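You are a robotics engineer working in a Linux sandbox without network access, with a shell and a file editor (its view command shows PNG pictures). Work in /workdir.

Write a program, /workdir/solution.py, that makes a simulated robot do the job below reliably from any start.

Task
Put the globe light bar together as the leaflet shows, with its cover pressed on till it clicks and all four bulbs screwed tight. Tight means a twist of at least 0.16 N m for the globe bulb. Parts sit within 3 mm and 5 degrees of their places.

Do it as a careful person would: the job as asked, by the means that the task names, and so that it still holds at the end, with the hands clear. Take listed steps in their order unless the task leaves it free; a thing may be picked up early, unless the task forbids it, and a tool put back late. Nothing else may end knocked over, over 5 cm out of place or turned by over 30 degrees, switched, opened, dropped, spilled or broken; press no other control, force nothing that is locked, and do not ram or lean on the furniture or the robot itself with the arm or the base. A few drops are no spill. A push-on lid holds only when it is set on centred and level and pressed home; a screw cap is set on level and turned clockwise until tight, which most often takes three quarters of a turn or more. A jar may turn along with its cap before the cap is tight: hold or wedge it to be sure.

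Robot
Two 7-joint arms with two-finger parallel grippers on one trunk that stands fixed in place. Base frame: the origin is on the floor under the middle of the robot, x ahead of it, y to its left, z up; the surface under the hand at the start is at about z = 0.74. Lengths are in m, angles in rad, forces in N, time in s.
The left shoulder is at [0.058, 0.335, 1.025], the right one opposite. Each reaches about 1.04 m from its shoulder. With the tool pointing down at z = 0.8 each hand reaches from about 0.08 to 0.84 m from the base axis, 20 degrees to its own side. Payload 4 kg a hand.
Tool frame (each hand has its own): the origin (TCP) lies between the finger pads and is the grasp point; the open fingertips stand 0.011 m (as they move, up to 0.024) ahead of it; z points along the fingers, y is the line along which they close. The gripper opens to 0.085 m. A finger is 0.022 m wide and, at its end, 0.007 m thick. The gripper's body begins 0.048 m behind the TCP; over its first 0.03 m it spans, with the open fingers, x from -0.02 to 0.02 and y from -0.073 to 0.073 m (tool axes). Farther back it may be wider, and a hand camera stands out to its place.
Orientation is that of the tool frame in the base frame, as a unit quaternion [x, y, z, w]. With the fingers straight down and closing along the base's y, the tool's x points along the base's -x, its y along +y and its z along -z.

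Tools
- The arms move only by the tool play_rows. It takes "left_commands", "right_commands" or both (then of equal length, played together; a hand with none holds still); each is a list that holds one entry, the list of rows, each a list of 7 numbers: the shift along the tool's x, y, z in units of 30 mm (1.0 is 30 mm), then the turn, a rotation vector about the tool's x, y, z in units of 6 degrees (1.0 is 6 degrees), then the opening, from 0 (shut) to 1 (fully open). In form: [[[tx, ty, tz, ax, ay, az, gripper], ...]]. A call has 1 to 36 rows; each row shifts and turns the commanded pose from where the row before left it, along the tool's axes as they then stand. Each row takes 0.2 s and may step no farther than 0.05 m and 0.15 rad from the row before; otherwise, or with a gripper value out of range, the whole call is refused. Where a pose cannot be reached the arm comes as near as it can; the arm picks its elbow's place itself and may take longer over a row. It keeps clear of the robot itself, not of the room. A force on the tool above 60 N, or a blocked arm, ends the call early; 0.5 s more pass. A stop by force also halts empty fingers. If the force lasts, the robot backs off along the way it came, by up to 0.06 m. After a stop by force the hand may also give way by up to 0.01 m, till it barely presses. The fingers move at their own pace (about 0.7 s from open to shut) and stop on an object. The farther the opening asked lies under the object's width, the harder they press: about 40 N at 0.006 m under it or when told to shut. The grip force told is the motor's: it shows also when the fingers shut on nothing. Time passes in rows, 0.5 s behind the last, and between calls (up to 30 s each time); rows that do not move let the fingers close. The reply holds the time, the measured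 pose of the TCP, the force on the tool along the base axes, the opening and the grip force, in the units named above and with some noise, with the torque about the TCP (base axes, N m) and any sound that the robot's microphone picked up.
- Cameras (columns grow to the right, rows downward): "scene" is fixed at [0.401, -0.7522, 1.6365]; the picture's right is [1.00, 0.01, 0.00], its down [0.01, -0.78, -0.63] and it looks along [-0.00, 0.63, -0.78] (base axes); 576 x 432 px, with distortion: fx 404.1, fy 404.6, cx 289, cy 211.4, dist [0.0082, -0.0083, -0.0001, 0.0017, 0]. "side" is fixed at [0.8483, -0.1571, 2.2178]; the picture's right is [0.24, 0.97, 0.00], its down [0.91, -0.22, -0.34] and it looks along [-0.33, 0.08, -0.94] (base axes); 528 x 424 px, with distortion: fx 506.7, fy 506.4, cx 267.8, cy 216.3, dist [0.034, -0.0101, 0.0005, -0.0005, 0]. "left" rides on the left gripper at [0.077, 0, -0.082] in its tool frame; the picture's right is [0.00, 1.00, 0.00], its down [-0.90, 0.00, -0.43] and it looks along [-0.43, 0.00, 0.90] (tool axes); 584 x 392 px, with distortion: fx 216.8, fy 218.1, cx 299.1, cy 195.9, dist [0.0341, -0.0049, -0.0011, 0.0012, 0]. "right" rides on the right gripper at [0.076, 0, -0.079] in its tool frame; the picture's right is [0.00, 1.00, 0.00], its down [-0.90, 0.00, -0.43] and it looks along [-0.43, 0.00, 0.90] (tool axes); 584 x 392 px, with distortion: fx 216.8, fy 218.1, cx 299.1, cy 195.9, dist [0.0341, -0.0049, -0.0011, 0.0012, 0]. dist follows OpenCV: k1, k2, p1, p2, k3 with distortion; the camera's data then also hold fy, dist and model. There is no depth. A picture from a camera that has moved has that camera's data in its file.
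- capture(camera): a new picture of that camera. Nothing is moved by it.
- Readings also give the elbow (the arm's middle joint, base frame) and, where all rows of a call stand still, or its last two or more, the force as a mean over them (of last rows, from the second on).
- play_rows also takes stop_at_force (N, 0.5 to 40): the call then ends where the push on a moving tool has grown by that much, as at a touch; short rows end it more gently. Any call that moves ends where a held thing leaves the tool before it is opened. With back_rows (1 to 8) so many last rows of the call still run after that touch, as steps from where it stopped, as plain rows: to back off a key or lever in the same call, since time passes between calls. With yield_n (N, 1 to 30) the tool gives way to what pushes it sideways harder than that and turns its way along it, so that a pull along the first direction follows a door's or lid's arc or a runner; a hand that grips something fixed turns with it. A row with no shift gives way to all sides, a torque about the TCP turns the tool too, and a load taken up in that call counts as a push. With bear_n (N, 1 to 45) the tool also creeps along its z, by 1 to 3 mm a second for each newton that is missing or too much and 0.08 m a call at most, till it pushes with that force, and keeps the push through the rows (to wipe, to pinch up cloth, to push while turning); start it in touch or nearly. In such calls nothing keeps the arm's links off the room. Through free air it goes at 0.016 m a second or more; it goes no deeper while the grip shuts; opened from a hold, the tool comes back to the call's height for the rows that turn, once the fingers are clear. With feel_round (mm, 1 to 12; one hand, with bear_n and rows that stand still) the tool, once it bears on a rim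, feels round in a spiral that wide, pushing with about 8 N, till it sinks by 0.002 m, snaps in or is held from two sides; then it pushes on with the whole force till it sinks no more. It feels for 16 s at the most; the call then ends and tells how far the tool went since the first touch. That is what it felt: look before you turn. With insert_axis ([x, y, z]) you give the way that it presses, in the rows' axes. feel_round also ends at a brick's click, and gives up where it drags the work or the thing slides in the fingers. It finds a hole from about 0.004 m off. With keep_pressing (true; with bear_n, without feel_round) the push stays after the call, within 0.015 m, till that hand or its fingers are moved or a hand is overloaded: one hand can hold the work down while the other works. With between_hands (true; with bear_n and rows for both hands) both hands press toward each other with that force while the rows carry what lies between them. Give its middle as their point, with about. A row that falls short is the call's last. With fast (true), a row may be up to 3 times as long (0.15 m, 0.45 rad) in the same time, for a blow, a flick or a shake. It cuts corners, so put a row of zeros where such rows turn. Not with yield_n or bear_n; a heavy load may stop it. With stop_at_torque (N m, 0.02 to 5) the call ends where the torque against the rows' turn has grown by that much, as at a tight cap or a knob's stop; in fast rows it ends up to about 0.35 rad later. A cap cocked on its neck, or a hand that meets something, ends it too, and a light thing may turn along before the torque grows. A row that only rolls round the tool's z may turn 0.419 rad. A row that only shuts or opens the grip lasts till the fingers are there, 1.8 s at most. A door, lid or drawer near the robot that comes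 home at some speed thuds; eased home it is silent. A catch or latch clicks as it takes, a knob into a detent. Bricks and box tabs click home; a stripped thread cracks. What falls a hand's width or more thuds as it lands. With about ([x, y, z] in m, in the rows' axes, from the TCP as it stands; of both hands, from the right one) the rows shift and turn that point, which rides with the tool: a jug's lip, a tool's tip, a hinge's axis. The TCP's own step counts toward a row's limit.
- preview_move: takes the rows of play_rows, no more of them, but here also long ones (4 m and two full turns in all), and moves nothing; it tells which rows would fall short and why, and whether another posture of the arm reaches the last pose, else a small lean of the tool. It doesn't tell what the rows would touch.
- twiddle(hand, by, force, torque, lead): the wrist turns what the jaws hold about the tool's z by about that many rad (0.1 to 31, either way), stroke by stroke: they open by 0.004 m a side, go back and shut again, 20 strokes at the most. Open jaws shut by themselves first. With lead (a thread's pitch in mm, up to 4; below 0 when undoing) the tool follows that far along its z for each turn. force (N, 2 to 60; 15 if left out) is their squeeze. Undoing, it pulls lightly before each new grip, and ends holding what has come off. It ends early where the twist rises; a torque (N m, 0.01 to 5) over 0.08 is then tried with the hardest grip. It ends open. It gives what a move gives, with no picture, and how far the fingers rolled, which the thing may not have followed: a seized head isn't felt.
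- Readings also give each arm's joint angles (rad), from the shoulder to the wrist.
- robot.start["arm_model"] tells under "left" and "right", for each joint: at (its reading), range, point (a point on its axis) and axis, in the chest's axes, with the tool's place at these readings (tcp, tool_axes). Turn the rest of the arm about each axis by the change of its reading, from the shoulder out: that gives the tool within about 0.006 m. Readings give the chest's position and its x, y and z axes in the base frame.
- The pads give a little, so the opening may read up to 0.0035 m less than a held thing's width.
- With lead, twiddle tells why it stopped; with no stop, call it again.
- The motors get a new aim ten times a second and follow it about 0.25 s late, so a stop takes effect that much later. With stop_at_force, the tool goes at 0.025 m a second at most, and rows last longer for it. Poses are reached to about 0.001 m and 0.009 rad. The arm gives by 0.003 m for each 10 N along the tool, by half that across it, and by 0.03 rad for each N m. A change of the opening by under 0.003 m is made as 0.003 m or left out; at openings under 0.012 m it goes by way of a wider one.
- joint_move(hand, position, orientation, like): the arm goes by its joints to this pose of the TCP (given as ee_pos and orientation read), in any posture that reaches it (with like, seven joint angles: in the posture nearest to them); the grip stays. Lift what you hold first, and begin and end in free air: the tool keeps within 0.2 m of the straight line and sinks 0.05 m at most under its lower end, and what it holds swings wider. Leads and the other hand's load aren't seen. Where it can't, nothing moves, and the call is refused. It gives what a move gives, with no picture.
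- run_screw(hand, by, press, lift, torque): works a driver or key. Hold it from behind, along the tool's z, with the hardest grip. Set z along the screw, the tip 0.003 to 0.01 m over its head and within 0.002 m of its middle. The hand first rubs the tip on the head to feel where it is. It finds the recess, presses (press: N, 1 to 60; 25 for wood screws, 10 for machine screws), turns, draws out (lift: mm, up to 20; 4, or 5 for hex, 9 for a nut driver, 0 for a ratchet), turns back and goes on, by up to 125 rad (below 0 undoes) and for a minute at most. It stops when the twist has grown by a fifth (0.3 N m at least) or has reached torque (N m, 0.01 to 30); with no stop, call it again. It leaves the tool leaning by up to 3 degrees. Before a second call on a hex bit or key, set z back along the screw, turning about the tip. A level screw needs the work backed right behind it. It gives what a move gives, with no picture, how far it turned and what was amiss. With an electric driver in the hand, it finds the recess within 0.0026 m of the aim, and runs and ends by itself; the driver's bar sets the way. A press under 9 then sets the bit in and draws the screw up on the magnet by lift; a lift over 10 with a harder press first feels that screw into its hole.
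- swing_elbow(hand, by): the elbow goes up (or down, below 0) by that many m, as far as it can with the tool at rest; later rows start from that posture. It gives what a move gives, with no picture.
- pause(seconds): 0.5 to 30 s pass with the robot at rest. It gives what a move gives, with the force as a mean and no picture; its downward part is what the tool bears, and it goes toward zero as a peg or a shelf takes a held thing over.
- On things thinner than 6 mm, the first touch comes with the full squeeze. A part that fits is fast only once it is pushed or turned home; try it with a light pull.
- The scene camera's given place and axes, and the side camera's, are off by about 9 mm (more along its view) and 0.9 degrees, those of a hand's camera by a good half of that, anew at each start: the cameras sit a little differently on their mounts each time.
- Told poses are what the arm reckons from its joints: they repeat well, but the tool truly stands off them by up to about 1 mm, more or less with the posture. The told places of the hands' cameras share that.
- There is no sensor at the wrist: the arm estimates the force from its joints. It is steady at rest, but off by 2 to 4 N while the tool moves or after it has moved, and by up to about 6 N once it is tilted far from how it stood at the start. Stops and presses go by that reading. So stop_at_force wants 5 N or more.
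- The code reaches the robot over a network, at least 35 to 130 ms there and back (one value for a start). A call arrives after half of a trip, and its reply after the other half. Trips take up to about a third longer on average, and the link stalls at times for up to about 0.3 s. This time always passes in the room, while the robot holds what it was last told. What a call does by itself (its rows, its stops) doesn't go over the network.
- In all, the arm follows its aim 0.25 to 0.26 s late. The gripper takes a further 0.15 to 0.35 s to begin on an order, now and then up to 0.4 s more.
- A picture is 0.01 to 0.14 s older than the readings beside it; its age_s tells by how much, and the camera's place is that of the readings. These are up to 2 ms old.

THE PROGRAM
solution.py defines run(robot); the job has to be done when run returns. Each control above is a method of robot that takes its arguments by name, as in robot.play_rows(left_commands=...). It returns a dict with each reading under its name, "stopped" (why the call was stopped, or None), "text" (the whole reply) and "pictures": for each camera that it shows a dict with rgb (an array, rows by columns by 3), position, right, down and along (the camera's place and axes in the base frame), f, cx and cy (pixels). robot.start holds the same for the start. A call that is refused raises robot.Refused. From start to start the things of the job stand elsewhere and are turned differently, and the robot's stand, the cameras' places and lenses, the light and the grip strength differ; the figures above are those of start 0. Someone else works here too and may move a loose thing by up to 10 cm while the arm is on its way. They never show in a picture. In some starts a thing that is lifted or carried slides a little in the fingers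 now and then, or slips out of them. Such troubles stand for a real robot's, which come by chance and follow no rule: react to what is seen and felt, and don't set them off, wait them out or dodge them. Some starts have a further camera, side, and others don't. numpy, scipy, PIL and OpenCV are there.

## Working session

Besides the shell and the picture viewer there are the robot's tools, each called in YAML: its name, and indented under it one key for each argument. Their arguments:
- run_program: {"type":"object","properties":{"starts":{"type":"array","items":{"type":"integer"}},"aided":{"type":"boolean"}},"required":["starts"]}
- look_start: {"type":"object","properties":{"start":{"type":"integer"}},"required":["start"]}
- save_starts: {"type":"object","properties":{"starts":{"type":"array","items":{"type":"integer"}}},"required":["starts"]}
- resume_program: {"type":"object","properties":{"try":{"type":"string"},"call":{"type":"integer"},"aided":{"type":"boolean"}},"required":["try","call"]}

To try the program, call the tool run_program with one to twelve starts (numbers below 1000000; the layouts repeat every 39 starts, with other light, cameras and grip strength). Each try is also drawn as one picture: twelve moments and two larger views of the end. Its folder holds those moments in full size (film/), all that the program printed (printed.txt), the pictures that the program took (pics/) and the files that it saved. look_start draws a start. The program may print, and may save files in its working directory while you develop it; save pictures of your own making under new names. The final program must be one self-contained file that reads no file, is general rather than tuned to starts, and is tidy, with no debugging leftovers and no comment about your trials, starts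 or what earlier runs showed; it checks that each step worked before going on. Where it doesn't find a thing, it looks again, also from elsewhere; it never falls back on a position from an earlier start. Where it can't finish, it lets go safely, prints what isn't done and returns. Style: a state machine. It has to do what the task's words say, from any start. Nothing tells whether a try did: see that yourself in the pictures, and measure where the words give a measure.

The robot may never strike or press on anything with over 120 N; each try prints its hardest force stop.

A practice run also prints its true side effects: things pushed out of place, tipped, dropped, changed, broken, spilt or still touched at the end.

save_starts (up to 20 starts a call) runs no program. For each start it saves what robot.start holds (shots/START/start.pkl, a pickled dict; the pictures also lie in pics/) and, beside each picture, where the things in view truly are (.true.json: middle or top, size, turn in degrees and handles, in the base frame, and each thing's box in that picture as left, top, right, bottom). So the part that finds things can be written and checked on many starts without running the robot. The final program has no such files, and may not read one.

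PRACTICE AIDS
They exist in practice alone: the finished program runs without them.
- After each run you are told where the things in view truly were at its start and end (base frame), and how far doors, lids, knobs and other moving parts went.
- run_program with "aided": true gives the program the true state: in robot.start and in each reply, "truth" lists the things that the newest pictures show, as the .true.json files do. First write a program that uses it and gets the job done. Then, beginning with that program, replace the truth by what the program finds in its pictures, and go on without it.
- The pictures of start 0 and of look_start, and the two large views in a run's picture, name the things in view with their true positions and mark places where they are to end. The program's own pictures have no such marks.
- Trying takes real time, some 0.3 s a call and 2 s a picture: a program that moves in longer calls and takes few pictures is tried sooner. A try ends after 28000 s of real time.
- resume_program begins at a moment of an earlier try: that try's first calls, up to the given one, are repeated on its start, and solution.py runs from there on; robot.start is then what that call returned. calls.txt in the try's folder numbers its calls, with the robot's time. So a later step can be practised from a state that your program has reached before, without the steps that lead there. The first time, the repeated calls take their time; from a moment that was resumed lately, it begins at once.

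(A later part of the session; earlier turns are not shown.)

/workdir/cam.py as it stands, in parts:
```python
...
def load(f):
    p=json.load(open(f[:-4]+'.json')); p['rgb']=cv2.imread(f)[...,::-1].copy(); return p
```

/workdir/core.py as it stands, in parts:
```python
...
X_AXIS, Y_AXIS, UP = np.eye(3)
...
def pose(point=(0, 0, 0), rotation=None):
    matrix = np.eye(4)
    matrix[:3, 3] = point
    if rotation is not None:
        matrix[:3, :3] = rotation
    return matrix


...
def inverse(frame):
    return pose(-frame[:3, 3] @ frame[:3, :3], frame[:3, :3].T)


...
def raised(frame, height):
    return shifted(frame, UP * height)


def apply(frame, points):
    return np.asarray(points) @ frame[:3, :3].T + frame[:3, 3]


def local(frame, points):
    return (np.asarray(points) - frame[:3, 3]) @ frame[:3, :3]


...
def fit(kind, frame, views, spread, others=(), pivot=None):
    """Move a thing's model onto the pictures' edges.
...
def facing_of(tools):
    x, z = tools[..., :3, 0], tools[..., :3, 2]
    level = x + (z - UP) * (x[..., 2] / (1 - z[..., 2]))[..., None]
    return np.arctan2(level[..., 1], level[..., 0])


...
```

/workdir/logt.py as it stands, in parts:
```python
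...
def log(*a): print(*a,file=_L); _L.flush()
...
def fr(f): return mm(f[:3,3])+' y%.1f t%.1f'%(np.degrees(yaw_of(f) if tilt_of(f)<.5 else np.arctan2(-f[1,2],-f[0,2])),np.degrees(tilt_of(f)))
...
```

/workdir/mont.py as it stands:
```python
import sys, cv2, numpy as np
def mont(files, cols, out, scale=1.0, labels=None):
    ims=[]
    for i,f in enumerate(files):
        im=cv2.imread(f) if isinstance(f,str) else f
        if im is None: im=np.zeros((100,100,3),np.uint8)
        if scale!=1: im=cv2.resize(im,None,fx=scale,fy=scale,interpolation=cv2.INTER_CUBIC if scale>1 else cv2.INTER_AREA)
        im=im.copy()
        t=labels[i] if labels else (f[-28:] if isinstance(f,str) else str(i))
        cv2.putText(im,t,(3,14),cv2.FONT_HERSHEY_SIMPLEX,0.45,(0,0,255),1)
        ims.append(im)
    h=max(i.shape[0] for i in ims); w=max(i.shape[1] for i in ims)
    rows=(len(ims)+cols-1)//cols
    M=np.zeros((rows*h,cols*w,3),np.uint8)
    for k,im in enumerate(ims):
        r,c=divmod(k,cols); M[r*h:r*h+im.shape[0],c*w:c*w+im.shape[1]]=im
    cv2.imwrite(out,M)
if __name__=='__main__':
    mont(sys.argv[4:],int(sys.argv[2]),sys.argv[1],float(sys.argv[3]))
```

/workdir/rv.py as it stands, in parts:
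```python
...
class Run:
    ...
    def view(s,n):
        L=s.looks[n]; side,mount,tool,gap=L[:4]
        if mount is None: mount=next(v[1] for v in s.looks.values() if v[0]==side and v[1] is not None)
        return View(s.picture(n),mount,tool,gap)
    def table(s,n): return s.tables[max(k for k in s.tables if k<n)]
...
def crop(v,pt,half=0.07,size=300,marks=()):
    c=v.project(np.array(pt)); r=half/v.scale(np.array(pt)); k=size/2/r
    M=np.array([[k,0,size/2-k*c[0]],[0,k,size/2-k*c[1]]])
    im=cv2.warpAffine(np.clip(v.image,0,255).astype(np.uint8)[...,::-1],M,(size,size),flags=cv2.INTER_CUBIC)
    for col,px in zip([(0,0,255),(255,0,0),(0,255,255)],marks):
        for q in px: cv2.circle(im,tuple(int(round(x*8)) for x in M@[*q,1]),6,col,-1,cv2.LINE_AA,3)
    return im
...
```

run_program:
  starts: [30,31,32,33,34,35,36,37]
  aided: true

```text
start 30: the program ran to its end; ended at 502 s after 339 calls; force stops 0; side effects: none; picture: runs/022_start30/film.png
truly, at the start (base frame, m): porcelain lampholder middle [0.418, 0.394, 0.762], turned 105.0 degrees; brass sleeve middle [0.739, 0.203, 0.753], turned 84.0 degrees; porcelain lampholder middle [0.692, -0.075, 0.762], turned -176.0 degrees; brass sleeve middle [0.493, 0.355, 0.753], turned -64.0 degrees; porcelain lampholder middle [0.85, -0.242, 0.762], turned 92.0 degrees; brass sleeve middle [0.45, -0.255, 0.753], turned -129.0 degrees; porcelain lampholder middle [0.65, -0.201, 0.762], turned 42.0 degrees; brass sleeve middle [0.597, -0.291, 0.753], turned 12.0 degrees; chrome cover middle [0.47, 0.108, 0.75], turned -106.0 degrees; globe bulb middle [0.699, 0.129, 0.76], turned 111.0 degrees; globe bulb middle [0.582, 0.471, 0.76], turned 35.0 degrees; globe bulb middle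 [0.653, -0.44, 0.76], turned -151.0 degrees; globe bulb middle [0.505, -0.383, 0.76], turned -132.0 degrees
truly, at the end (base frame, m): porcelain lampholder middle [0.588, 0.143, 0.766], turned 90.0 degrees; brass sleeve middle [0.589, 0.048, 0.776], turned 69.0 degrees; porcelain lampholder middle [0.588, -0.047, 0.766], turned -180.0 degrees; brass sleeve middle [0.588, 0.143, 0.776], turned -94.0 degrees; porcelain lampholder middle [0.589, 0.048, 0.766], turned 90.0 degrees; brass sleeve middle [0.589, -0.142, 0.776], turned -113.0 degrees; porcelain lampholder middle [0.588, -0.142, 0.766], turned 90.0 degrees; brass sleeve middle [0.588, -0.048, 0.776], turned 75.0 degrees; chrome cover middle [0.588, 0.0, 0.753], turned -90.0 degrees; globe bulb middle [0.699, 0.129, 0.76], turned 111.0 degrees; globe bulb middle [0.582, 0.471, 0.76], turned 35.0 degrees; globe bulb middle [0.653, -0.44, 0.76], turned -151.0 degrees; globe bulb middle [0.505, -0.383, 0.76], turned -132.0 degrees
carry: injected drop
carry: injected drop
Not done: 4 bulb(s) not mounted
calls 339 real 568

start 31: the program ran to its end; ended at 415 s after 271 calls; force stops 0; side effects: none; picture: runs/022_start31/film.png
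truly, at the start (base frame, m): porcelain lampholder middle [0.486, 0.449, 0.762], turned -42.0 degrees; brass sleeve middle [0.409, 0.24, 0.753], turned 102.0 degrees; porcelain lampholder middle [0.352, 0.27, 0.762], turned -94.0 degrees; brass sleeve middle [0.335, 0.457, 0.753], turned 57.0 degrees; porcelain lampholder middle [0.319, -0.01, 0.762], turned -169.0 degrees; brass sleeve middle [0.475, -0.208, 0.753], turned 12.0 degrees; porcelain lampholder middle [0.328, -0.206, 0.762], turned 178.0 degrees; brass sleeve middle [0.326, -0.287, 0.753], turned -25.0 degrees; chrome cover middle [0.398, -0.015, 0.75], turned -91.0 degrees; globe bulb middle [0.456, 0.131, 0.785], turned -142.0 degrees; globe bulb middle [0.679, 0.452, 0.76], turned 179.0 degrees; globe bulb middle [0.603, -0.048, 0.76], turned -82.0 degrees; globe bulb middle [0.532, -0.418, 0.76], turned 117.0 degrees; light bar leaflet middle [0.8, 0.078, 0.873], turned -101.0 degrees
truly, at the end (base frame, m): porcelain lampholder middle [0.488, 0.002, 0.766], turned -90.0 degrees; brass sleeve middle [0.489, 0.192, 0.776], turned 102.0 degrees; porcelain lampholder middle [0.489, 0.192, 0.766], turned -90.0 degrees; brass sleeve middle [0.487, 0.097, 0.776], turned -3.0 degrees; porcelain lampholder middle [0.488, 0.097, 0.766], turned -180.0 degrees; brass sleeve middle [0.488, 0.002, 0.776], turned 28.0 degrees; porcelain lampholder middle [0.488, -0.093, 0.766], turned 180.0 degrees; brass sleeve middle [0.489, -0.093, 0.776], turned -10.0 degrees; chrome cover middle [0.488, 0.05, 0.753], turned -90.0 degrees; globe bulb middle [0.661, 0.162, 0.76], turned -146.0 degrees; globe bulb middle [0.679, 0.452, 0.76], turned 179.0 degrees; globe bulb middle [0.603, -0.048, 0.76], turned -82.0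 degrees; globe bulb middle [0.532, -0.418, 0.76], turned 117.0 degrees
Not done: 4 bulb(s) not mounted
calls 271 real 449

start 32: the program ran to its end; ended at 423 s after 264 calls; force stops 0; side effects: none; picture: runs/022_start32/film.png
truly, at the start (base frame, m): porcelain lampholder middle [0.795, 0.117, 0.762], turned -180.0 degrees; brass sleeve middle [0.497, 0.186, 0.753], turned -82.0 degrees; porcelain lampholder middle [0.563, 0.407, 0.762], turned -11.0 degrees; brass sleeve middle [0.594, 0.19, 0.753], turned -20.0 degrees; porcelain lampholder middle [0.555, -0.415, 0.762], turned -121.0 degrees; brass sleeve middle [0.903, -0.299, 0.753], turned 124.0 degrees; porcelain lampholder middle [0.586, -0.482, 0.762], turned -118.0 degrees; brass sleeve middle [0.729, -0.086, 0.753], turned -55.0 degrees; chrome cover middle [0.495, -0.139, 0.75], turned -89.0 degrees; globe bulb middle [0.688, -0.002, 0.76], turned -107.0 degrees; globe bulb middle [0.761, 0.309, 0.767], turned 10.0 degrees; globe bulb middle [0.829, -0.482, 0.76], turned -116.0 degrees; globe bulb middle [0.768, -0.215, 0.76], turned -13.0 degrees
truly, at the end (base frame, m): porcelain lampholder middle [0.638, -0.002, 0.766], turned -180.0 degrees; brass sleeve middle [0.638, -0.002, 0.776], turned -96.0 degrees; porcelain lampholder middle [0.638, 0.092, 0.766], turned 0.0 degrees; brass sleeve middle [0.637, 0.092, 0.776], turned -35.0 degrees; porcelain lampholder middle [0.638, -0.192, 0.766], turned -90.0 degrees; brass sleeve middle [0.639, -0.192, 0.776], turned 153.0 degrees; porcelain lampholder middle [0.638, -0.097, 0.766], turned -90.0 degrees; brass sleeve middle [0.638, -0.098, 0.776], turned -55.0 degrees; chrome cover middle [0.638, -0.05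, 0.753], turned -90.0 degrees; globe bulb middle [0.559, 0.279, 0.76], turned -60.0 degrees; globe bulb middle [0.761, 0.309, 0.767], turned 10.0 degrees; globe bulb middle [0.829, -0.482, 0.76], turned -116.0 degrees; globe bulb middle [0.768, -0.215, 0.76], turned -13.0 degrees
carry: injected drop
Not done: 4 bulb(s) not mounted
calls 264 real 467

start 33: the program ran to its end; ended at 504 s after 316 calls; force stops 0; side effects: none; picture: runs/022_start33/film.png
truly, at the start (base frame, m): porcelain lampholder middle [0.527, 0.287, 0.762], turned -157.0 degrees; brass sleeve middle [0.686, -0.044, 0.753], turned 9.0 degrees; porcelain lampholder middle [0.66, 0.193, 0.762], turned 175.0 degrees; brass sleeve middle [0.419, -0.023, 0.753], turned -33.0 degrees; porcelain lampholder middle [0.514, -0.224, 0.762], turned 75.0 degrees; brass sleeve middle [0.821, -0.29, 0.753], turned 8.0 degrees; porcelain lampholder middle [0.728, -0.154, 0.762], turned -63.0 degrees; brass sleeve middle [0.562, -0.358, 0.753], turned -12.0 degrees; chrome cover middle [0.507, 0.027, 0.75], turned -93.0 degrees; globe bulb middle [0.427, 0.344, 0.76], turned -48.0 degrees; globe bulb middle [0.633, 0.118, 0.766], turned 34.0 degrees; globe bulb middle [0.597, -0.238, 0.76], turned 143.0 degrees; globe bulb middle [0.436, -0.347, 0.76], turned 164.0 degrees; light bar leaflet middle [0.872, 0.127, 0.873], turned -74.0 degrees
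truly, at the end (base frame, m): porcelain lampholder middle [0.588, 0.142, 0.766], turned 180.0 degrees; brass sleeve middle [0.588, 0.142, 0.776], turned -117.0 degrees; porcelain lampholder middle [0.588, 0.048, 0.766], turned -180.0 degrees; brass sleeve middle [0.587, 0.048, 0.776], turned -153.0 degrees; porcelain lampholder middle [0.588, -0.142, 0.766], turned 90.0 degrees; brass sleeve middle [0.589, -0.047, 0.776], turned 39.0 degrees; porcelain lampholder middle [0.588, -0.048, 0.766], turned -89.0 degrees; brass sleeve middle [0.588, -0.142, 0.776], turned 15.0 degrees; chrome cover middle [0.588, 0.0, 0.753], turned -90.0 degrees; globe bulb middle [0.427, 0.344, 0.76], turned -48.0 degrees; globe bulb middle [0.543, 0.409, 0.76], turned 32.0 degrees; globe bulb middle [0.597, -0.238, 0.76], turned 143.0 degrees; globe bulb middle [0.436, -0.347, 0.76], turned 164.0 degrees
carry: injected drop
carry: the arm fell short
carry: injected drop
Not done: 4 bulb(s) not mounted
calls 316 real 544

start 34: the program ran to its end; ended at 519 s after 319 calls; force stops 0; side effects: none; picture: runs/022_start34/film.png
truly, at the start (base frame, m): porcelain lampholder middle [0.568, 0.412, 0.762], turned 25.0 degrees; brass sleeve middle [0.755, 0.347, 0.753], turned 111.0 degrees; porcelain lampholder middle [0.672, 0.13, 0.762], turned 176.0 degrees; brass sleeve middle [0.718, 0.246, 0.753], turned -56.0 degrees; porcelain lampholder middle [0.391, -0.177, 0.762], turned 30.0 degrees; brass sleeve middle [0.435, -0.249, 0.753], turned -19.0 degrees; porcelain lampholder middle [0.672, 0.033, 0.762], turned 1.0 degrees; brass sleeve middle [0.68, -0.028, 0.753], turned -50.0 degrees; chrome cover middle [0.488, -0.011, 0.75], turned -99.0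 degrees; globe bulb middle [0.748, 0.397, 0.76], turned 157.0 degrees; globe bulb middle [0.458, 0.311, 0.76], turned 45.0 degrees; globe bulb middle [0.798, -0.327, 0.76], turned 55.0 degrees; globe bulb middle [0.544, -0.347, 0.76], turned -58.0 degrees
truly, at the end (base frame, m): porcelain lampholder middle [0.589, 0.243, 0.766], turned 0.0 degrees; brass sleeve middle [0.589, 0.243, 0.776], turned 97.0 degrees; porcelain lampholder middle [0.588, 0.053, 0.766], turned 180.0 degrees; brass sleeve middle [0.589, 0.148, 0.776], turned 133.0 degrees; porcelain lampholder middle [0.587, -0.042, 0.766], turned 0.0 degrees; brass sleeve middle [0.587, -0.041, 0.776], turned -3.0 degrees; porcelain lampholder middle [0.589, 0.148, 0.766], turned 0.0 degrees; brass sleeve middle [0.589, 0.053, 0.776], turned -63.0 degrees; chrome cover middle [0.588, 0.1, 0.753], turned -90.0 degrees; globe bulb middle [0.749, 0.398, 0.76], turned 147.0 degrees; globe bulb middle [0.458, 0.311, 0.76], turned 45.0 degrees; globe bulb middle [0.798, -0.327, 0.76], turned 55.0 degrees; globe bulb middle [0.544, -0.347, 0.76], turned -58.0 degrees
carry: injected drop
carry: injected drop
carry: injected drop
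Not done: 4 bulb(s) not mounted
calls 319 real 576

start 35: the program ran to its end; ended at 638 s after 413 calls; force stops 0; side effects: none; picture: runs/022_start35/film.png
truly, at the start (base frame, m): porcelain lampholder middle [0.422, 0.445, 0.762], turned -128.0 degrees; brass sleeve middle [0.743, 0.111, 0.753], turned -94.0 degrees; porcelain lampholder middle [0.426, 0.52, 0.762], turned -148.0 degrees; brass sleeve middle [0.37, 0.183, 0.753], turned 43.0 degrees; porcelain lampholder middle [0.593, -0.238, 0.762], turned -5.0 degrees; brass sleeve middle [0.667, 0.149, 0.753], turned 87.0 degrees; porcelain lampholder middle [0.686, 0.011, 0.762], turned 55.0 degrees; brass sleeve middle [0.514, -0.269, 0.753], turned 127.0 degrees; chrome cover middle [0.462, 0.1, 0.75], turned -90.0 degrees; globe bulb middle [0.473, 0.364, 0.76], turned 65.0 degrees; globe bulb middle [0.77, 0.505, 0.76], turned -175.0 degrees; globe bulb middle [0.688, -0.111, 0.761], turned -132.0 degrees; globe bulb middle [0.677, -0.325, 0.767], turned -87.0 degrees
truly, at the end (base frame, m): porcelain lampholder middle [0.588, 0.243, 0.766], turned 180.0 degrees; brass sleeve middle [0.589, 0.053, 0.776], turned -53.0 degrees; porcelain lampholder middle [0.588, 0.147, 0.766], turned -180.0 degrees; brass sleeve middle [0.587, 0.243, 0.776], turned -104.0 degrees; porcelain lampholder middle [0.588, -0.042, 0.766], turned -90.0 degrees; brass sleeve middle [0.589, 0.147, 0.776], turned -79.0 degrees; porcelain lampholder middle [0.589, 0.053, 0.766], turned 90.0 degrees; brass sleeve middle [0.588, -0.042, 0.776], turned 143.0 degrees; chrome cover middle [0.588, 0.1, 0.753], turned -90.0 degrees; globe bulb middle [0.473, 0.364, 0.76], turned 65.0 degrees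; globe bulb middle [0.77, 0.505, 0.76], turned -175.0 degrees; globe bulb middle [0.688, -0.111, 0.761], turned -132.0 degrees; globe bulb middle [0.677, -0.325, 0.767], turned -87.0 degrees
carry: injected drop
carry: stopped in row 9 (left hand): the held thing left the tool; the commanded pose is now the measured one
carry: injected drop
carry: injected drop
Not done: 4 bulb(s) not mounted
calls 413 real 722

start 36: the program ran to its end; ended at 569 s after 334 calls; force stops 0; side effects: none; picture: runs/022_start36/film.png
truly, at the start (base frame, m): porcelain lampholder middle [0.506, 0.457, 0.762], turned 129.0 degrees; brass sleeve middle [0.577, 0.365, 0.753], turned 78.0 degrees; porcelain lampholder middle [0.498, 0.517, 0.762], turned 107.0 degrees; brass sleeve middle [0.711, 0.259, 0.753], turned 160.0 degrees; porcelain lampholder middle [0.781, -0.265, 0.762], turned 105.0 degrees; brass sleeve middle [0.469, -0.23, 0.753], turned -161.0 degrees; porcelain lampholder middle [0.545, -0.335, 0.762], turned -149.0 degrees; brass sleeve middle [0.397, -0.121, 0.753], turned -47.0 degrees; chrome cover middle [0.489, 0.03, 0.75], turned -82.0 degrees; globe bulb middle [0.63, 0.033, 0.767], turned 10.0 degrees; globe bulb middle [0.678, 0.165, 0.76], turned -27.0 degrees; globe bulb middle [0.598, -0.281, 0.76], turned 112.0 degrees; globe bulb middle [0.477, -0.372, 0.76], turned 0.0 degrees; light bar leaflet middle [0.899, 0.107, 0.873], turned -83.0 degrees
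truly, at the end (base frame, m): porcelain lampholder middle [0.588, 0.192, 0.766], turned 90.0 degrees; brass sleeve middle [0.589, 0.192, 0.776], turned 63.0 degrees; porcelain lampholder middle [0.588, 0.098, 0.766], turned 0.0 degrees; brass sleeve middle [0.589, 0.097, 0.776], turned 133.0 degrees; porcelain lampholder middle [0.588, 0.002, 0.766], turned 90.0 degrees; brass sleeve middle [0.588, -0.093, 0.776], turned -145.0 degrees; porcelain lampholder middle [0.588, -0.093, 0.766], turned -90.0 degrees; brass sleeve middle [0.589, 0.001, 0.776], turned -167.0 degrees; chrome cover middle [0.588, 0.05, 0.753], turned -90.0 degrees; globe bulb middle [0.469, 0.295, 0.76], turned -80.0 degrees; globe bulb middle [0.678, 0.165, 0.76], turned -27.0 degrees; globe bulb middle [0.598, -0.281, 0.76], turned 112.0 degrees; globe bulb middle [0.477, -0.372, 0.76], turned 0.0 degrees
carry: injected drop
carry: the arm fell short
carry: the arm fell short
Not done: 4 bulb(s) not mounted
calls 334 real 617

start 37: the program ran to its end; ended at 472 s after 290 calls; force stops 0; side effects: none; picture: runs/022_start37/film.png
truly, at the start (base frame, m): porcelain lampholder middle [0.64, 0.412, 0.762], turned 172.0 degrees; brass sleeve middle [0.342, 0.265, 0.753], turned -17.0 degrees; porcelain lampholder middle [0.413, 0.256, 0.762], turned -70.0 degrees; brass sleeve middle [0.714, 0.256, 0.753], turned 145.0 degrees; porcelain lampholder middle [0.66, -0.005, 0.762], turned 108.0 degrees; brass sleeve middle [0.499, -0.373, 0.753], turned 81.0 degrees; porcelain lampholder middle [0.704, -0.375, 0.762], turned -142.0 degrees; brass sleeve middle [0.463, -0.543, 0.753], turned -159.0 degrees; chrome cover middle [0.418, -0.012, 0.75], turned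 -88.0 degrees; globe bulb middle [0.496, 0.218, 0.76], turned -94.0 degrees; globe bulb middle [0.47, 0.434, 0.76], turned 91.0 degrees; globe bulb middle [0.673, -0.207, 0.76], turned 142.0 degrees; globe bulb middle [0.423, -0.356, 0.76], turned -16.0 degrees; light bar leaflet middle [0.853, -0.011, 0.873], turned -89.0 degrees
truly, at the end (base frame, m): porcelain lampholder middle [0.538, -0.003, 0.766], turned 180.0 degrees; brass sleeve middle [0.539, 0.092, 0.776], turned -32.0 degrees; porcelain lampholder middle [0.539, 0.092, 0.766], turned -90.0 degrees; brass sleeve middle [0.538, -0.003, 0.776], turned 13.0 degrees; porcelain lampholder middle [0.538, -0.097, 0.766], turned 90.0 degrees; brass sleeve middle [0.539, -0.193, 0.776], turned 97.0 degrees; porcelain lampholder middle [0.538, -0.193, 0.766], turned -90.0 degrees; brass sleeve middle [0.538, -0.097, 0.776], turned -77.0 degrees; chrome cover middle [0.538, -0.05, 0.753], turned -90.0 degrees; globe bulb middle [0.496, 0.218, 0.76], turned -94.0 degrees; globe bulb middle [0.47, 0.434, 0.76], turned 91.0 degrees; globe bulb middle [0.673, -0.207, 0.76], turned 142.0 degrees; globe bulb middle [0.423, -0.356, 0.76], turned -16.0 degrees
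carry: injected drop
carry: injected drop
carry: injected drop
Not done: 4 bulb(s) not mounted
calls 290 real 514
```

```bash
cd /workdir && python3 brief.py 022_start3{0,1,2,3,4,5,6,7} | sed 's/ ERR([^)]*)//g' | grep -v '^##' | cut -c1-900; for s in 30 31 32 33 34 35 36 37; do echo $s $(grep "== reach" runs/022_start$s/log.txt | grep -E "(holder|sleeve) [^t]* t(7|8|9|10)[0-9]" | awk '{print $3,$7,$14}' | tr '\n' ';'); done
```

```text
y-89.9 y-90.0 |#31 Lh0^v |#51 Rh3 [inject#58] [recover#60] [look_round#61] |#67 Rh3^v |#87 Rh2^v |#108 Rh1^ vvv vvvvvv vvv [take_back#183] |#192 Rh1^v |#213 Rc0^v [press#233] SNAP32 |#240 Rs3^v |#261 Rs2 [inject#268] [recover#270] [look_round#271] |#277 Rs2^v |#299 Ls0^v |#318 Ls1^v [finish#338]
y-90.0 y-90.0 |#34 Rb> [look_round#36] |#42 Rb> [look_round#44] |#51 Lb> |#55 Lb>^ |#72 Lh0^v |#93 Lh1^v |#112 Lh2^vv |#137 Rh3^v |#157 Rc0^vvv [press#184] SNAP20 |#191 Ls0^v |#212 Ls1^v |#233 Rs3^v |#252 Rs2^v [finish#270]
y-90.0 y-90.0 |#31 Lb>^ |#48 Lh0^v |#70 Rh3^v |#89 Rh2 [inject#96] [recover#98] [look_round#99] |#105 Rh2^vv |#130 Rh1^vv |#152 Rc0^ v [press#172] SNAP20 |#179 Ls0^v |#200 Ls1^v |#221 Ls2^v |#243 Rs3^ S0.00 v [finish#263]
y-89.9 y-90.0 |#31 Lb>^ |#48 Lh0^v |#67 Lh1 [inject#74] [recover#76] [look_round#77] |#83 Lh1^v |#103 Rh3^v |#123 Rh2 [look_round#127] |#133 Rh2^v |#154 Rc0^v [press#174] SNAP20 |#181 Ls0 [inject#188] [recover#189] [take_back#192] |#202 Rs3^v |#221 Rs2 [inject#228] [recover#230] [look_round#231] |#237 Rs2^ S0.00 v |#256 Rs1^v |#277 Ls>^ |#294 Ls0^v [finish#314]
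y-89.9 y-89.9 |#33 Lh0 [inject#40] [recover#42] [look_round#43] |#50 Rh3^v |#71 Rh2 [look_round#75] |#81 Rh2^ vv |#105 Rh1^ v |#125 Lh>^ |#142 Lh>^ |#159 Lh0^v |#178 Lc0^v [press#198] SNAP32 |#206 Rs3^v |#227 Rs2 [inject#234] [recover#236] [look_round#237] |#243 Rs2^v |#263 Ls0 [inject#270] [recover#272] [look_round#273] |#279 Ls0^v |#300 Ls1^v [finish#318]
y-89.9 y-90.0 |#33 Lh0^v |#52 Lh1^v |#73 Lh2 [inject#80] [recover#82] [look_round#83] |#89 Lh2^v |#111 Rh3^ vvv vvv vvv vvv [take_back#191] |#202 Rh3^v |#222 Rc0^v [press#242] SNAP32 |#250 Ls0^ STOP#260 THUD#260 [recover#260] [look_round#261] |#267 Ls0 [inject#274] [recover#276] [look_round#277] |#284 Rs3^v |#304 Rs2 [inject#311] [recover#313] [look_round#314] |#320 Rs2^ S0.00 v |#341 Ls>^ |#358 Ls0^v |#377 Ls>^ |#394 Ls1^v [finish#412]
y-89.9 y-90.0 |#31 Lb>^ |#48 Lh0^v |#68 Lh1 [inject#75] [recover#77] [look_round#78] |#85 Rh3^v |#106 Rh2^vvvvv |#146 Lh>^ |#163 Lh1^v |#183 Lc0^v [press#203] SNAP32 |#210 Ls0^v |#230 Ls1 [inject#237] [recover#238] [take_back#241] |#251 Rs3^v |#272 Ls1^v |#293 Ls2 [inject#300] [recover#301] [take_back#304] |#313 Ls2^v [finish#333]
y-89.9 y-89.9 |#32 Lh0^v |#53 Lh1 [inject#60] [recover#62] [look_round#63] |#69 Lh1^v |#90 Lh2^v |#112 Rh3^v |#133 Rc0^v [press#153] SNAP20 |#159 Rs3^v |#178 Rs2 [inject#185] [recover#187] [look_round#188] |#195 Ls0^v |#214 Ls1 [inject#221] [recover#223] [look_round#224] |#231 Rs2^v |#252 Ls>^ |#269 Ls1^v [finish#289]
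30
31
32
33 #277 sleeve None;#294 sleeve 0;
34 #125 holder None;#142 holder None;#300 sleeve 1;
35 #341 sleeve None;#358 sleeve 0;#377 sleeve None;#394 sleeve 1;
36 #146 holder None;
37 #252 sleeve None;#269 sleeve 1;
```

```bash
cd /workdir && awk '/== reach #108/,/== take_back/' runs/022_start30/log.txt | grep -E "==|fit|truth|stop_at" | cut -c1-130 | head -42; awk '/== reach #111/,/== take_back/' runs/022_start35/log.txt | grep -E "==|fit|truth|stop_at" | cut -c1-130 | head -26; ls runs/022_start30 | grep -E "ov_1(0|1|2)" | tr '\n' ' '
```

```text
== reach #108 real 191 right holder 849.2 -243.9 740.0 y4.0 t0.0 slot 1 cost 3.7 goal 586.8 46.3 744.0 y0.1 t0.0
== grip #112 real 196
   #114 r play10 t186 1.9s 843.4 -243.7 783.7 f5 t23 F [0.2, -0.7, 1.3] gap 39.1 J [-0.25, 0.738, 0.108] {'stop_at_force': 8.0}  
== carry #115 real 200
      fit look_at_load holder q0.79 n94 d 0.2 1.2 -0.0 r [-0.  -0.1 -0.3]
      fit look_at_load holder q0.82 n96 d -0.1 1.6 -0.1 r [-0.1 -0.7 -1.4]
      truth-est holder 2.4 1.1 0.0 tilt 0 est 0 yaw 92.0 est 5.3
== insert #118 real 210
      fit look_at_load holder q0.73 n96 d 0.1 0.5 0.0 r [-0.  -0.1 -0.7]
      fit look_at_load holder q0.74 n96 d 0.0 0.5 0.0 r [-0.1 -0.2 -0.6]
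      truth-est holder 2.5 1.0 -0.2 tilt 0 est 0 yaw 87.0 est 0.8
      fit seat_in bar q0.87 n157 d 0.5 -0.4 0.1 r [-0.  0.  0.]
   #125 r play10 t201 2.0s 581.4 47.2 802.4 f-0 t24 F [-1.1, -1.5, 2.5] gap 26.9 J [-0.183, 0.511, -0.628] {'stop_at_force': 8.0} 
   #130 r play10 t208 2.0s 581.3 47.2 802.3 f-0 t24 F [-0.8, -2.0, 2.0] gap 26.9 J [-0.18, 0.515, -0.63] {'stop_at_force': 8.0}  S
   #134 r play10 t213 2.0s 582.0 47.9 802.9 f-1 t23 F [-1.1, -1.3, 1.8] gap 26.9 J [-0.178, 0.527, -0.639] {'stop_at_force': 8.0} 
      fit look_at_load holder q0.69 n96 d 0.1 0.5 -0.0 r [-0.  0. -1.]
      fit look_at_load holder q0.71 n96 d 0.5 0.6 -0.6 r [-0.2  0.1 -1.1]
      truth-est holder 2.5 1.5 -0.3 tilt 1 est 0 yaw 86.0 est 0.9
      fit seat_in bar q0.88 n159 d 0.4 -0.6 0.1 r [-0.  0.  0.]
   #142 r play10 t223 2.0s 581.8 47.9 803.1 f-2 t23 F [-0.3, -2.2, 1.2] gap 26.9 J [-0.176, 0.525, -0.66] {'stop_at_force': 8.0}  
   #147 r play10 t230 2.3s 581.9 47.3 802.6 f-1 t23 F [-1.1, -1.4, 0.6] gap 26.9 J [-0.171, 0.524, -0.649] {'stop_at_force': 8.0} 
   #152 r play10 t237 1.9s 582.3 48.9 803.4 f-2 t24 F [-1.2, -2.6, 1.2] gap 26.9 J [-0.166, 0.522, -0.668] {'stop_at_force': 8.0} 
      fit look_at_load holder q0.71 n99 d 0.8 0.5 0.1 r [-0.   0.1 -1.6]
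      fit look_at_load holder q0.73 n99 d 1.1 0.7 -0.0 r [-0.2  0.2 -1.8]
      truth-est holder 1.6 1.7 -0.5 tilt 2 est 1 yaw 85.0 est 1.4
      fit seat_in bar q0.88 n159 d 0.3 -0.3 0.1 r [-0.  0.  0.]
   #160 r play10 t247 1.8s 580.2 47.9 803.5 f-2 t23 F [0.4, -1.8, 0.8] gap 26.9 J [-0.164, 0.517, -0.653] {'stop_at_force': 8.0}  
   #165 r play10 t254 1.7s 582.6 47.8 803.7 f-4 t23 F [-0.5, -1.2, -0.1] gap 26.9 J [-0.168, 0.538, -0.71] {'stop_at_force': 8.0} 
   #170 r play10 t261 1.8s 580.6 48.0 802.9 f-2 t23 F [-0.1, -0.8, 0.9] gap 26.9 J [-0.154, 0.51, -0.665] {'stop_at_force': 8.0}  
      fit look_at_load holder q0.64 n100 d 0.4 1.1 0.0 r [ 0.  -0.2 -4.6]
      fit look_at_load holder q0.73 n92 d -3.7 -1.8 -0.8 r [-0.  -5.4  5.3]
      truth-est holder 0.7 2.4 -0.3 tilt 4 est 2 yaw 84.0 est 4.6
      fit seat_in bar q0.89 n161 d 0.4 -0.4 0.2 r [-0.  0.  0.]
   #176 r play10 t268 2.0s 581.1 48.7 803.0 f-9 t23 F [-0.3, -1.6, 0.5] gap 26.9 J [-0.182, 0.541, -0.787] {'stop_at_force': 8.0} 
   #179 r play10 t272 2.2s 580.8 49.3 803.0 f-8 t24 F [-0.7, -2.1, 0.0] gap 26.9 J [-0.178, 0.518, -0.773] {'stop_at_force': 8.0} 
   #182 r play10 t276 1.9s 581.3 47.6 803.0 f-8 t24 F [0.5, -1.4, 2.0] gap 26.9 J [-0.173, 0.511, -0.771] {'stop_at_force': 8.0}  
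== take_back #183 real 317
== reach #111 real 214 right holder 593.3 -241.5 740.0 y-2.8 t0.0 slot 3 cost 1.5 goal 588.4 -43.8 744.0 y0.0 t0.0
== grip #115 real 220
   #117 r play9 t201 1.7s 594.5 -237.0 784.8 f130 t0 F [0.5, 0.4, -0.7] gap 38.8 J [-0.007, 0.827, 2.105] {'stop_at_force': 8.0}  
== carry #118 real 225
      fit look_at_load holder q0.83 n79 d -0.2 1.8 0.0 r [-0.  -0.1  0.3]
      fit look_at_load holder q0.83 n80 d -0.3 1.9 -0.0 r [-0.2 -0.3  0.3]
      truth-est holder -2.0 -1.1 -0.9 tilt 0 est 0 yaw -5.0 est -4.9
== insert #121 real 233
      fit look_at_load holder q0.49 n77 d 1.7 -0.3 0.0 r [ 0.   0.3 -0.6]
      fit look_at_load holder q0.47 n95 d 7.4 -0.4 -3.2 r [-0.   4.4 -0.2]
      truth-est holder -0.6 -2.7 -19.0 tilt 1 est 0 yaw 0.0 est 1.0
      fit seat_in bar q0.82 n120 d -0.3 0.2 -0.0 r [-0. -0. -0.]
   #128 r play10 t215 1.9s 589.3 -42.7 808.2 f134 t0 F [-3.2, 1.2, -0.1] gap 25.8 J [0.009, 1.03, 1.848] {'stop_at_force': 8.0}  S
   #131 r play10 t219 2.2s 589.8 -43.7 808.6 f135 t0 F [-2.3, 0.8, 1.8] gap 25.8 J [0.016, 1.023, 1.845] {'stop_at_force': 8.0}  S
   #136 r play10 t226 2.4s 588.3 -41.6 807.5 f134 t0 F [-0.1, -1.0, 0.2] gap 25.8 J [0.026, 1.031, 1.829] {'stop_at_force': 8.0}  
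      fit look_at_load holder q0.48 n79 d 0.2 -0.2 -0.1 r [-0.   0.2  0.2]
      fit look_at_load holder q0.52 n81 d 1.0 0.0 -0.8 r [0.  4.5 0. ]
      truth-est holder 0.3 -2.7 -19.2 tilt 1 est 0 yaw 0.0 est -0.1
      fit seat_in bar q0.81 n117 d -0.1 0.1 -0.0 r [-0.  -0.  -0.1]
   #144 r play10 t235 1.8s 588.8 -42.6 807.5 f134 t1 F [-2.9, 2.7, -1.1] gap 25.8 J [0.03, 1.019, 1.829] {'stop_at_force': 8.0}  S
   #149 r play10 t242 1.8s 589.9 -43.6 808.5 f135 t1 F [-3.5, -0.8, 2.2] gap 25.8 J [0.042, 1.025, 1.824] {'stop_at_force': 8.0}  
   #154 r play10 t248 1.7s 588.8 -42.6 807.8 f135 t0 F [0.5, -0.4, -1.3] gap 25.8 J [0.045, 1.023, 1.826] {'stop_at_force': 8.0}  
      fit look_at_load holder q0.55 n78 d 0.5 -0.1 0.1 r [ 0. -0. -0.]
      fit look_at_load holder q0.48 n97 d 5.4 -0.2 -1.2 r [ 0.1  5.1 -0. ]
      truth-est holder -0.3 -2.9 -18.9 tilt 1 est 1 yaw 0.0 est -0.2
      fit seat_in bar q0.81 n113 d -0.2 -0.1 -0.1 r [-0. -0. -0.]
ov_107_holder_shows_seated_2.jpg ov_117_holder_look_at_load_1.jpg ov_117_holder_look_at_load_4.jpg ov_120_bar_seat_in_1.jpg ov_120_holder_look_at_load_1.jpg ov_120_holder_look_at_load_4.jpg 
```

```bash
cd /workdir && grep -H "truth-est" runs/0{17,18,19,20,22}_*/log.txt | awk '{e=sqrt($4*$4+$5*$5+$6*$6); if (($3!="bulb" && (e>4.5 || $6<-2.5)) || ($3=="bulb" && e>6)) print}' | cut -c6-110 | awk '{k=$1 $3; if (c[k]++<2) print}' | head -30; echo; grep -H "fit look_at_load" runs/0{17,18,19,20,22}_*/log.txt | awk 'NR%2==1{q=substr($5,2)+0; n[$4]++; h[$4,int(q*10)]++} END{for(k in n){printf "%s %d:",k,n[k]; for(i=0;i<10;i++) printf " %d",h[k,i]; print ""}}'; cat rv.py
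```

```text
022_start31/log.txt:      truth-est bulb 13.6 7.3 24.6 tilt 122 est 69 yaw -135.0 est -1.1
022_start31/log.txt:      truth-est bulb 12.2 8.5 26.6 tilt 119 est 69 yaw -135.0 est -1.2
022_start33/log.txt:      truth-est sleeve 4.7 -0.2 -1.8 tilt 90 est 90 yaw 172.0 est 169.8
022_start35/log.txt:      truth-est holder -0.6 -2.7 -19.0 tilt 1 est 0 yaw 0.0 est 1.0
022_start35/log.txt:      truth-est holder 0.3 -2.7 -19.2 tilt 1 est 0 yaw 0.0 est -0.1

bulb 124: 0 1 2 1 10 30 37 34 8 1
holder 254: 0 0 1 0 5 8 23 79 136 2
cover 52: 0 0 2 0 0 2 4 19 25 0
sleeve 220: 0 0 0 3 1 12 52 107 45 0
import pickle,glob,json,re,sys,numpy as np,cv2
from core import *
import core
from mont import mont
class Run:
    def __init__(s,d):
        s.d=d if d.startswith('runs') else 'runs/'+d
        st=pickle.load(open(s.d+'/state.pkl','rb')); s.looks,s.tables=st[:2]; s.extra=st[2] if len(st)>2 else {}
        caps=[int(l.split()[0][1:]) for l in open(s.d+'/log.txt') if re.match(r'\s+#\d+ capture',l)]
        pics=sorted((f for f in glob.glob(s.d+'/pics/*.png') if not f.split('/')[-1].startswith('000')),key=lambda f:int(f.split('/')[-1].split('_')[0]))
        assert len(caps)==len(pics),(len(caps),len(pics))
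        s.pics=dict(zip(caps,pics))
    def picture(s,n):
        p=json.load(open(s.pics[n][:-3]+'json')); p['rgb']=cv2.imread(s.pics[n])[...,::-1]; return p
    def view(s,n):
        L=s.looks[n]; side,mount,tool,gap=L[:4]
        if mount is None: mount=next(v[1] for v in s.looks.values() if v[0]==side and v[1] is not None)
        return View(s.picture(n),mount,tool,gap)
    def table(s,n): return s.tables[max(k for k in s.tables if k<n)]
    def things(s,n): return [Thing(k,f,slot=sl) for k,f,sl in s.table(n)[1]]
def crop(v,pt,half=0.07,size=300,marks=()):
    c=v.project(np.array(pt)); r=half/v.scale(np.array(pt)); k=size/2/r
    M=np.array([[k,0,size/2-k*c[0]],[0,k,size/2-k*c[1]]])
    im=cv2.warpAffine(np.clip(v.image,0,255).astype(np.uint8)[...,::-1],M,(size,size),flags=cv2.INTER_CUBIC)
    for col,px in zip([(0,0,255),(255,0,0),(0,255,255)],marks):
        for q in px: cv2.circle(im,tuple(int(round(x*8)) for x in M@[*q,1]),6,col,-1,cv2.LINE_AA,3)
    return im
def bdir(f): d=-f[:3,2]; return 'az%.0f dr%.0f'%(np.degrees(np.arctan2(d[1],d[0])),np.degrees(-np.arcsin(d[2])))grep: runs/017_*/log.txt: No such file or directory
grep: runs/018_*/log.txt: No such file or directory
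grep: runs/017_*/log.txt: No such file or directory
grep: runs/018_*/log.txt: No such file or directory
```

```bash
cd /workdir && cat mont.py; cat > t_v.py <<'E'
from rv import *
ims=[]
r=Run('022_start35')
for n in (120,123):
    if n in r.pics:
        v=r.view(n); ims.append(crop(v,v.tool[:3,3]+v.tool[:3,2]*.02,.06,380))
r=Run('022_start30')
for n in (117,120):
    v=r.view(n); ims.append(crop(v,v.tool[:3,3]+v.tool[:3,2]*.02,.06,380))
print(len(ims),sorted(k for k in Run('022_start35').pics if 115<k<130))
cv2.imwrite('v/a.png',np.hstack(ims))
E
python3 t_v.py; awk '/== carry #118/,/#128/' runs/022_start35/log.txt | grep "#" | cut -c1-150;  grep -B8 -A3 "13.6 7.3 24.6" runs/022_start31/log.txt | cut -c1-170
```

```text
import sys, cv2, numpy as np
def mont(files, cols, out, scale=1.0, labels=None):
    ims=[]
    for i,f in enumerate(files):
        im=cv2.imread(f) if isinstance(f,str) else f
        if im is None: im=np.zeros((100,100,3),np.uint8)
        if scale!=1: im=cv2.resize(im,None,fx=scale,fy=scale,interpolation=cv2.INTER_CUBIC if scale>1 else cv2.INTER_AREA)
        im=im.copy()
        t=labels[i] if labels else (f[-28:] if isinstance(f,str) else str(i))
        cv2.putText(im,t,(3,14),cv2.FONT_HERSHEY_SIMPLEX,0.45,(0,0,255),1)
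        ims.append(im)
    h=max(i.shape[0] for i in ims); w=max(i.shape[1] for i in ims)
    rows=(len(ims)+cols-1)//cols
    M=np.zeros((rows*h,cols*w,3),np.uint8)
    for k,im in enumerate(ims):
        r,c=divmod(k,cols); M[r*h:r*h+im.shape[0],c*w:c*w+im.shape[1]]=im
    cv2.imwrite(out,M)
if __name__=='__main__':
    mont(sys.argv[4:],int(sys.argv[2]),sys.argv[1],float(sys.argv[3]))
4 [120, 123]
== carry #118 real 225
   #119 r play4 t204 2.4s 594.5 -236.9 845.7 f130 t0 F [-0.9, 0.2, -1.0] gap 26.9 J [0.003, 0.963, 2.098]   
   #120 capture right
   #121 r play11 t207 4.6s 586.3 -44.4 867.5 f135 t0 F [-0.6, 0.8, -1.6] gap 25.8 J [0.016, 1.15, 1.85]   
== insert #121 real 233
   #122 r play2 t208 1.1s 588.5 -43.3 869.8 f135 t0 F [-1.0, -0.2, -2.3] gap 25.8 J [0.017, 1.159, 1.857]   
   #123 capture right
   #124 r play3 t210 1.9s 588.4 -43.0 824.9 f134 t0 F [-0.6, -0.3, -2.5] gap 25.8 J [0.024, 1.051, 1.833]   
   #125 r play4 t211 2.2s 588.8 -42.6 807.9 f135 t0 F [-3.2, 1.6, -1.6] gap 25.8 J [0.023, 1.028, 1.84]   
   #126 r play4 t212 2.1s 588.8 -42.6 809.7 f134 t0 F [-2.7, 2.7, 1.1] gap 25.8 J [0.005, 1.025, 1.845]   
   #127 r play4 t214 2.2s 589.2 -43.0 809.2 f134 t0 F [-2.6, 1.2, 0.0] gap 25.8 J [0.009, 1.025, 1.843]   
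   #128 r play10 t215 1.9s 589.3 -42.7 808.2 f134 t0 F [-3.2, 1.2, -0.1] gap 25.8 J [0.009, 1.03, 1.848] {'stop_at_force': 8.0}  STOP:stopped in row 4
   #60 l play2 t119 0.7s 435.7 145.6 811.5 f-15 t28 F [-0.8, -1.4, 1.6] gap 62.4 J [-0.536, 0.084, 0.639]   
   #61 l play9 t122 1.4s 436.3 145.9 777.4 f-15 t29 F [0.4, -2.4, 1.9] gap 62.4 J [-0.506, -0.038, 0.661] {'stop_at_force': 8.0}  
   #62 l play1 t123 1.8s 436.1 145.9 777.7 f-15 t29 F [0.3, -2.2, 1.9] gap 49.5 J [-0.506, -0.038, 0.661]   
== carry #62 real 114
   #63 l play4 t125 1.3s 435.5 146.3 837.7 f-15 t28 F [0.9, -3.3, -0.2] gap 49.5 J [-0.531, 0.176, 0.6]   
   #64 capture left
      fit look_at_load bulb q0.21 n62 d -0.9 0.0 -0.1 r [-0.  -0.   0.4]
      fit look_at_load bulb q0.32 n66 d 7.7 -0.1 8.7 r [ 0.   0.6 -0.2]
      truth-est bulb 13.6 7.3 24.6 tilt 122 est 69 yaw -135.0 est -1.1
   #65 l play11 t128 2.8s 617.9 196.1 857.8 f-15 t28 F [-2.6, -3.5, -1.5] gap 49.5 J [-0.372, 0.654, 0.525]   
== put_down #65 real 118
   #66 capture left
```

View /workdir/v/a.png

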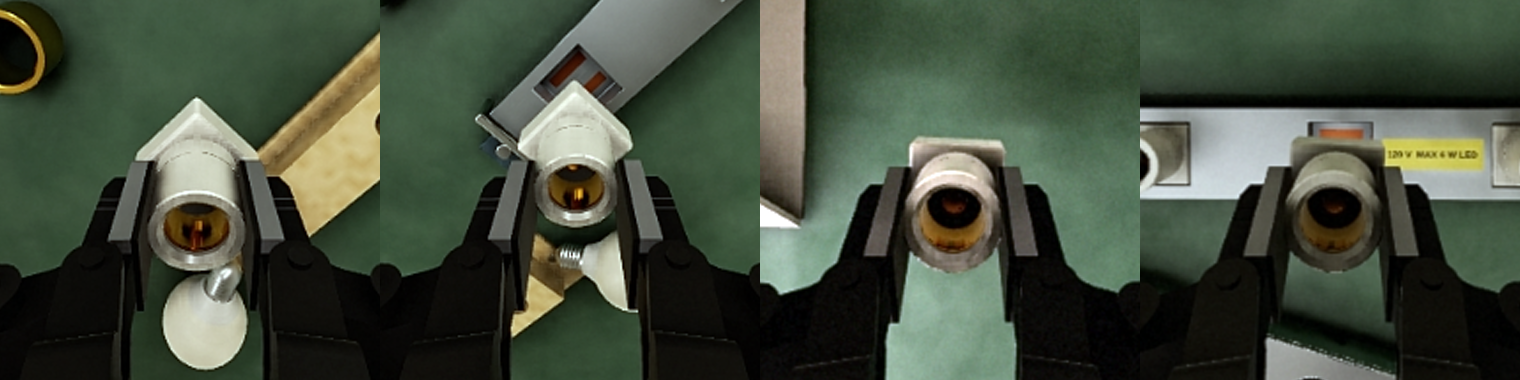

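```bash
cd /workdir && cat > t_v.py <<'E'
from rv import *
r=Run('022_start35')
for n in (120,123):
    v=r.view(n); k,f,g,s=r.table(n)[2]; fr=v.tool@inverse(g); piv=v.tool@pose(UP*.011)
    for dz in (0,.008,.016,.024):
        x=fit(k,raised(fr,-dz),[v],(0.004,0.0007,0.004,0.01,0.08,.12),pivot=piv); print(n,dz,'%.2f'%x.quality,x.count,((x.frame-fr)[:3,3]*1e3).round(1))
import glob
for d in sorted(glob.glob('runs/02[02]_*')+glob.glob('runs/019_*')):
    o={'l':[],'r':[]}; first=0
    for l in open(d+'/log.txt'):
        w=l.split()
        if l.startswith('== reach'): arm=w[5][0]; kind=w[6]; slot=w[13]
        if l.startswith('=='): st=w[1]
        if l.startswith('== carry'): first=1
        if first and 'fit look_at_load holder' in l and slot!='None':
            first+=1
            if first==3: o[arm].append('%+.1f'%float(w[7])); first=0
        if st=='insert' and kind=='holder' and 'stop_at_force' in l: o[arm][-1]+='v'
    print(d[5:],'L',*o['l'],' R',*o['r'])
E
python3 t_v.py
```

```text
120 0 0.83 80 [1.6 1.  0. ]
120 0.008 0.66 83 [ 2.4 -0.5 -4.2]
120 0.016 0.46 89 [  4.7  -3.3 -13.9]
120 0.024 0.39 102 [  6.7  -6.  -22.7]
123 0 0.47 95 [-5.6  4.9  3.2]
123 0.008 0.81 112 [ -0.5  -0.3 -17.3]
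123 0.016 0.82 115 [ -0.3  -0.6 -18.3]
123 0.024 0.81 115 [  0.1  -1.  -20.4]
019_start11 L +0.6v  R +0.7v +0.5v +0.7v
019_start12 L -0.2v +0.0v  R -1.1vv -1.2v
019_start13 L -0.1v +0.1v  R -0.4v -0.7v
019_start15 L +0.2v +0.0vv  R -0.1v -0.8vv
019_start16 L +0.1v +0.1vv  R -0.0vvvvvvvvvv
019_start17 L -0.4v +0.1v  R +1.5v +1.3v
019_start18 L +0.3v  R +1.4v +1.3vv
019_start19 L -0.1v +0.0v  R -1.7v -2.1v
019_start20 L +0.1v +0.1vv +0.2vvvvvvvvvvvv -0.1v  R +0.7v
019_start21 L +0.4v -0.1v  R +1.3v +1.4v
019_start3 L  R -0.9v +0.7v +0.5v -0.0v
019_start4 L +0.5vv +0.8v  R +0.9v -0.5v
020_start22 L +0.2v  R -1.9v -1.4v +0.5v
020_start23 L -0.2vv -0.0v  R -1.2v -1.6v
020_start24 L -0.2v -0.3vv  R -1.0vvv +1.0v
020_start25 L +0.6v +0.1v  R +1.2v +1.6v
020_start26 L +0.0v  R -1.6v -0.1v -0.3vv
020_start27 L +0.7v +0.4vv  R +0.1vv +0.3v
020_start28 L -0.1v +0.0v +0.3v  R +0.6v
020_start29 L +0.2v +0.7v  R -0.1v -0.6v
022_start30 L +0.4v  R -0.2v -0.2v +1.6vvvvvvvvvvvv +0.3v
022_start31 L +0.5v +0.6v +0.3vv  R +1.6v
022_start32 L -0.3v  R +1.4v +0.9vv +0.8vv
022_start33 L +0.2v +0.2v  R -0.4v -1.1v
022_start34 L -0.0v  R -0.9v -0.2vv -0.4v
022_start35 L +0.4v +0.5v +0.2v  R +1.9vvvvvvvvvvvv +0.7v
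022_start36 L +0.3v +0.6v  R +1.6v -1.2vvvvv
022_start37 L +0.4v +0.9v +0.6v  R +1.0v
```

```bash
cd /workdir && cat > t_v.py <<'E'
from rv import *
for run in ('022_start36','022_start30'):
    r=Run(run); o={'left':[],'right':[]}
    for n,L in r.looks.items():
        p=json.load(open(r.pics[n][:-3]+'json')); o[L[0]].append(local(L[2],np.array(p['position']))*1e3)
    for k in o: print(run,k,np.mean(o[k],0).round(2),np.std(o[k],0).round(2))
    for n in sorted(r.looks):
        nm,_,pl=r.table(n)
        if nm=='carry' and pl[0]=='holder':
            v=r.view(n); fr=v.tool@inverse(pl[2]); piv=v.tool@pose(UP*.011)
            x=fit('socket',fr,[v],(0.002,0.002,0.001,0,0,0),pivot=piv); d=(x.frame-fr)[:3,3]@piv[:3,:3]*1e3
            T=r.extra[n]; T=T['things'] if isinstance(T,dict) else T
            t=min((t for t in T if 'lampholder' in t['name']),key=lambda t:np.linalg.norm(t['centre']-fr[:3,3]))
            print('  ',n,r.looks[n][0],'facing %.0f'%np.degrees(facing_of(v.tool)),'seen',d.round(1),'true',((t['centre']-apply(fr,UP*.022))@piv[:3,:3]*1e3).round(1))
E
python3 t_v.py
```

```text
022_start36 left [ 76.94  -0.09 -82.1 ] [0.26 0.25 0.16]
022_start36 right [ 77.22   0.39 -81.32] [0.96 1.6  0.15]
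   57 left facing -20 seen [ 0.8  0.6 -0.2] true [ 1.5 -0.   0.3]
   94 right facing 91 seen [ 0.5  1.5 -0.3] true [-1.4 -0.5 -0.3]
   115 right facing 1 seen [ 0.7 -1.2 -0.1] true [-0.3  0.4 -0.2]
   155 left facing -12 seen [-0.3 -0.1 -0.1] true [ 0.6 -0.8  0.3]
   172 left facing 135 seen [ 0.   0.6 -0.3] true [-0.2  0.   0.3]
022_start30 left [ 76.91   0.11 -82.05] [0.22 0.22 0.17]
022_start30 right [ 75.82  -0.21 -81.45] [0.9  1.14 0.29]
   40 left facing -120 seen [ 0.8  0.3 -0.4] true [-0.6  0.2  0.4]
   76 right facing 59 seen [-0.  -0.3 -0.3] true [ 1.1 -0.4  0.2]
   96 right facing 64 seen [-1.3 -0.4 -0.4] true [0.6 0.4 0.5]
   117 right facing 5 seen [ 0.5  1.1 -0.1] true [2.5 0.3 1. ]
   201 right facing 36 seen [ 0.1  0.6 -0.2] true [ 2.3  0.2 -0.3]
```

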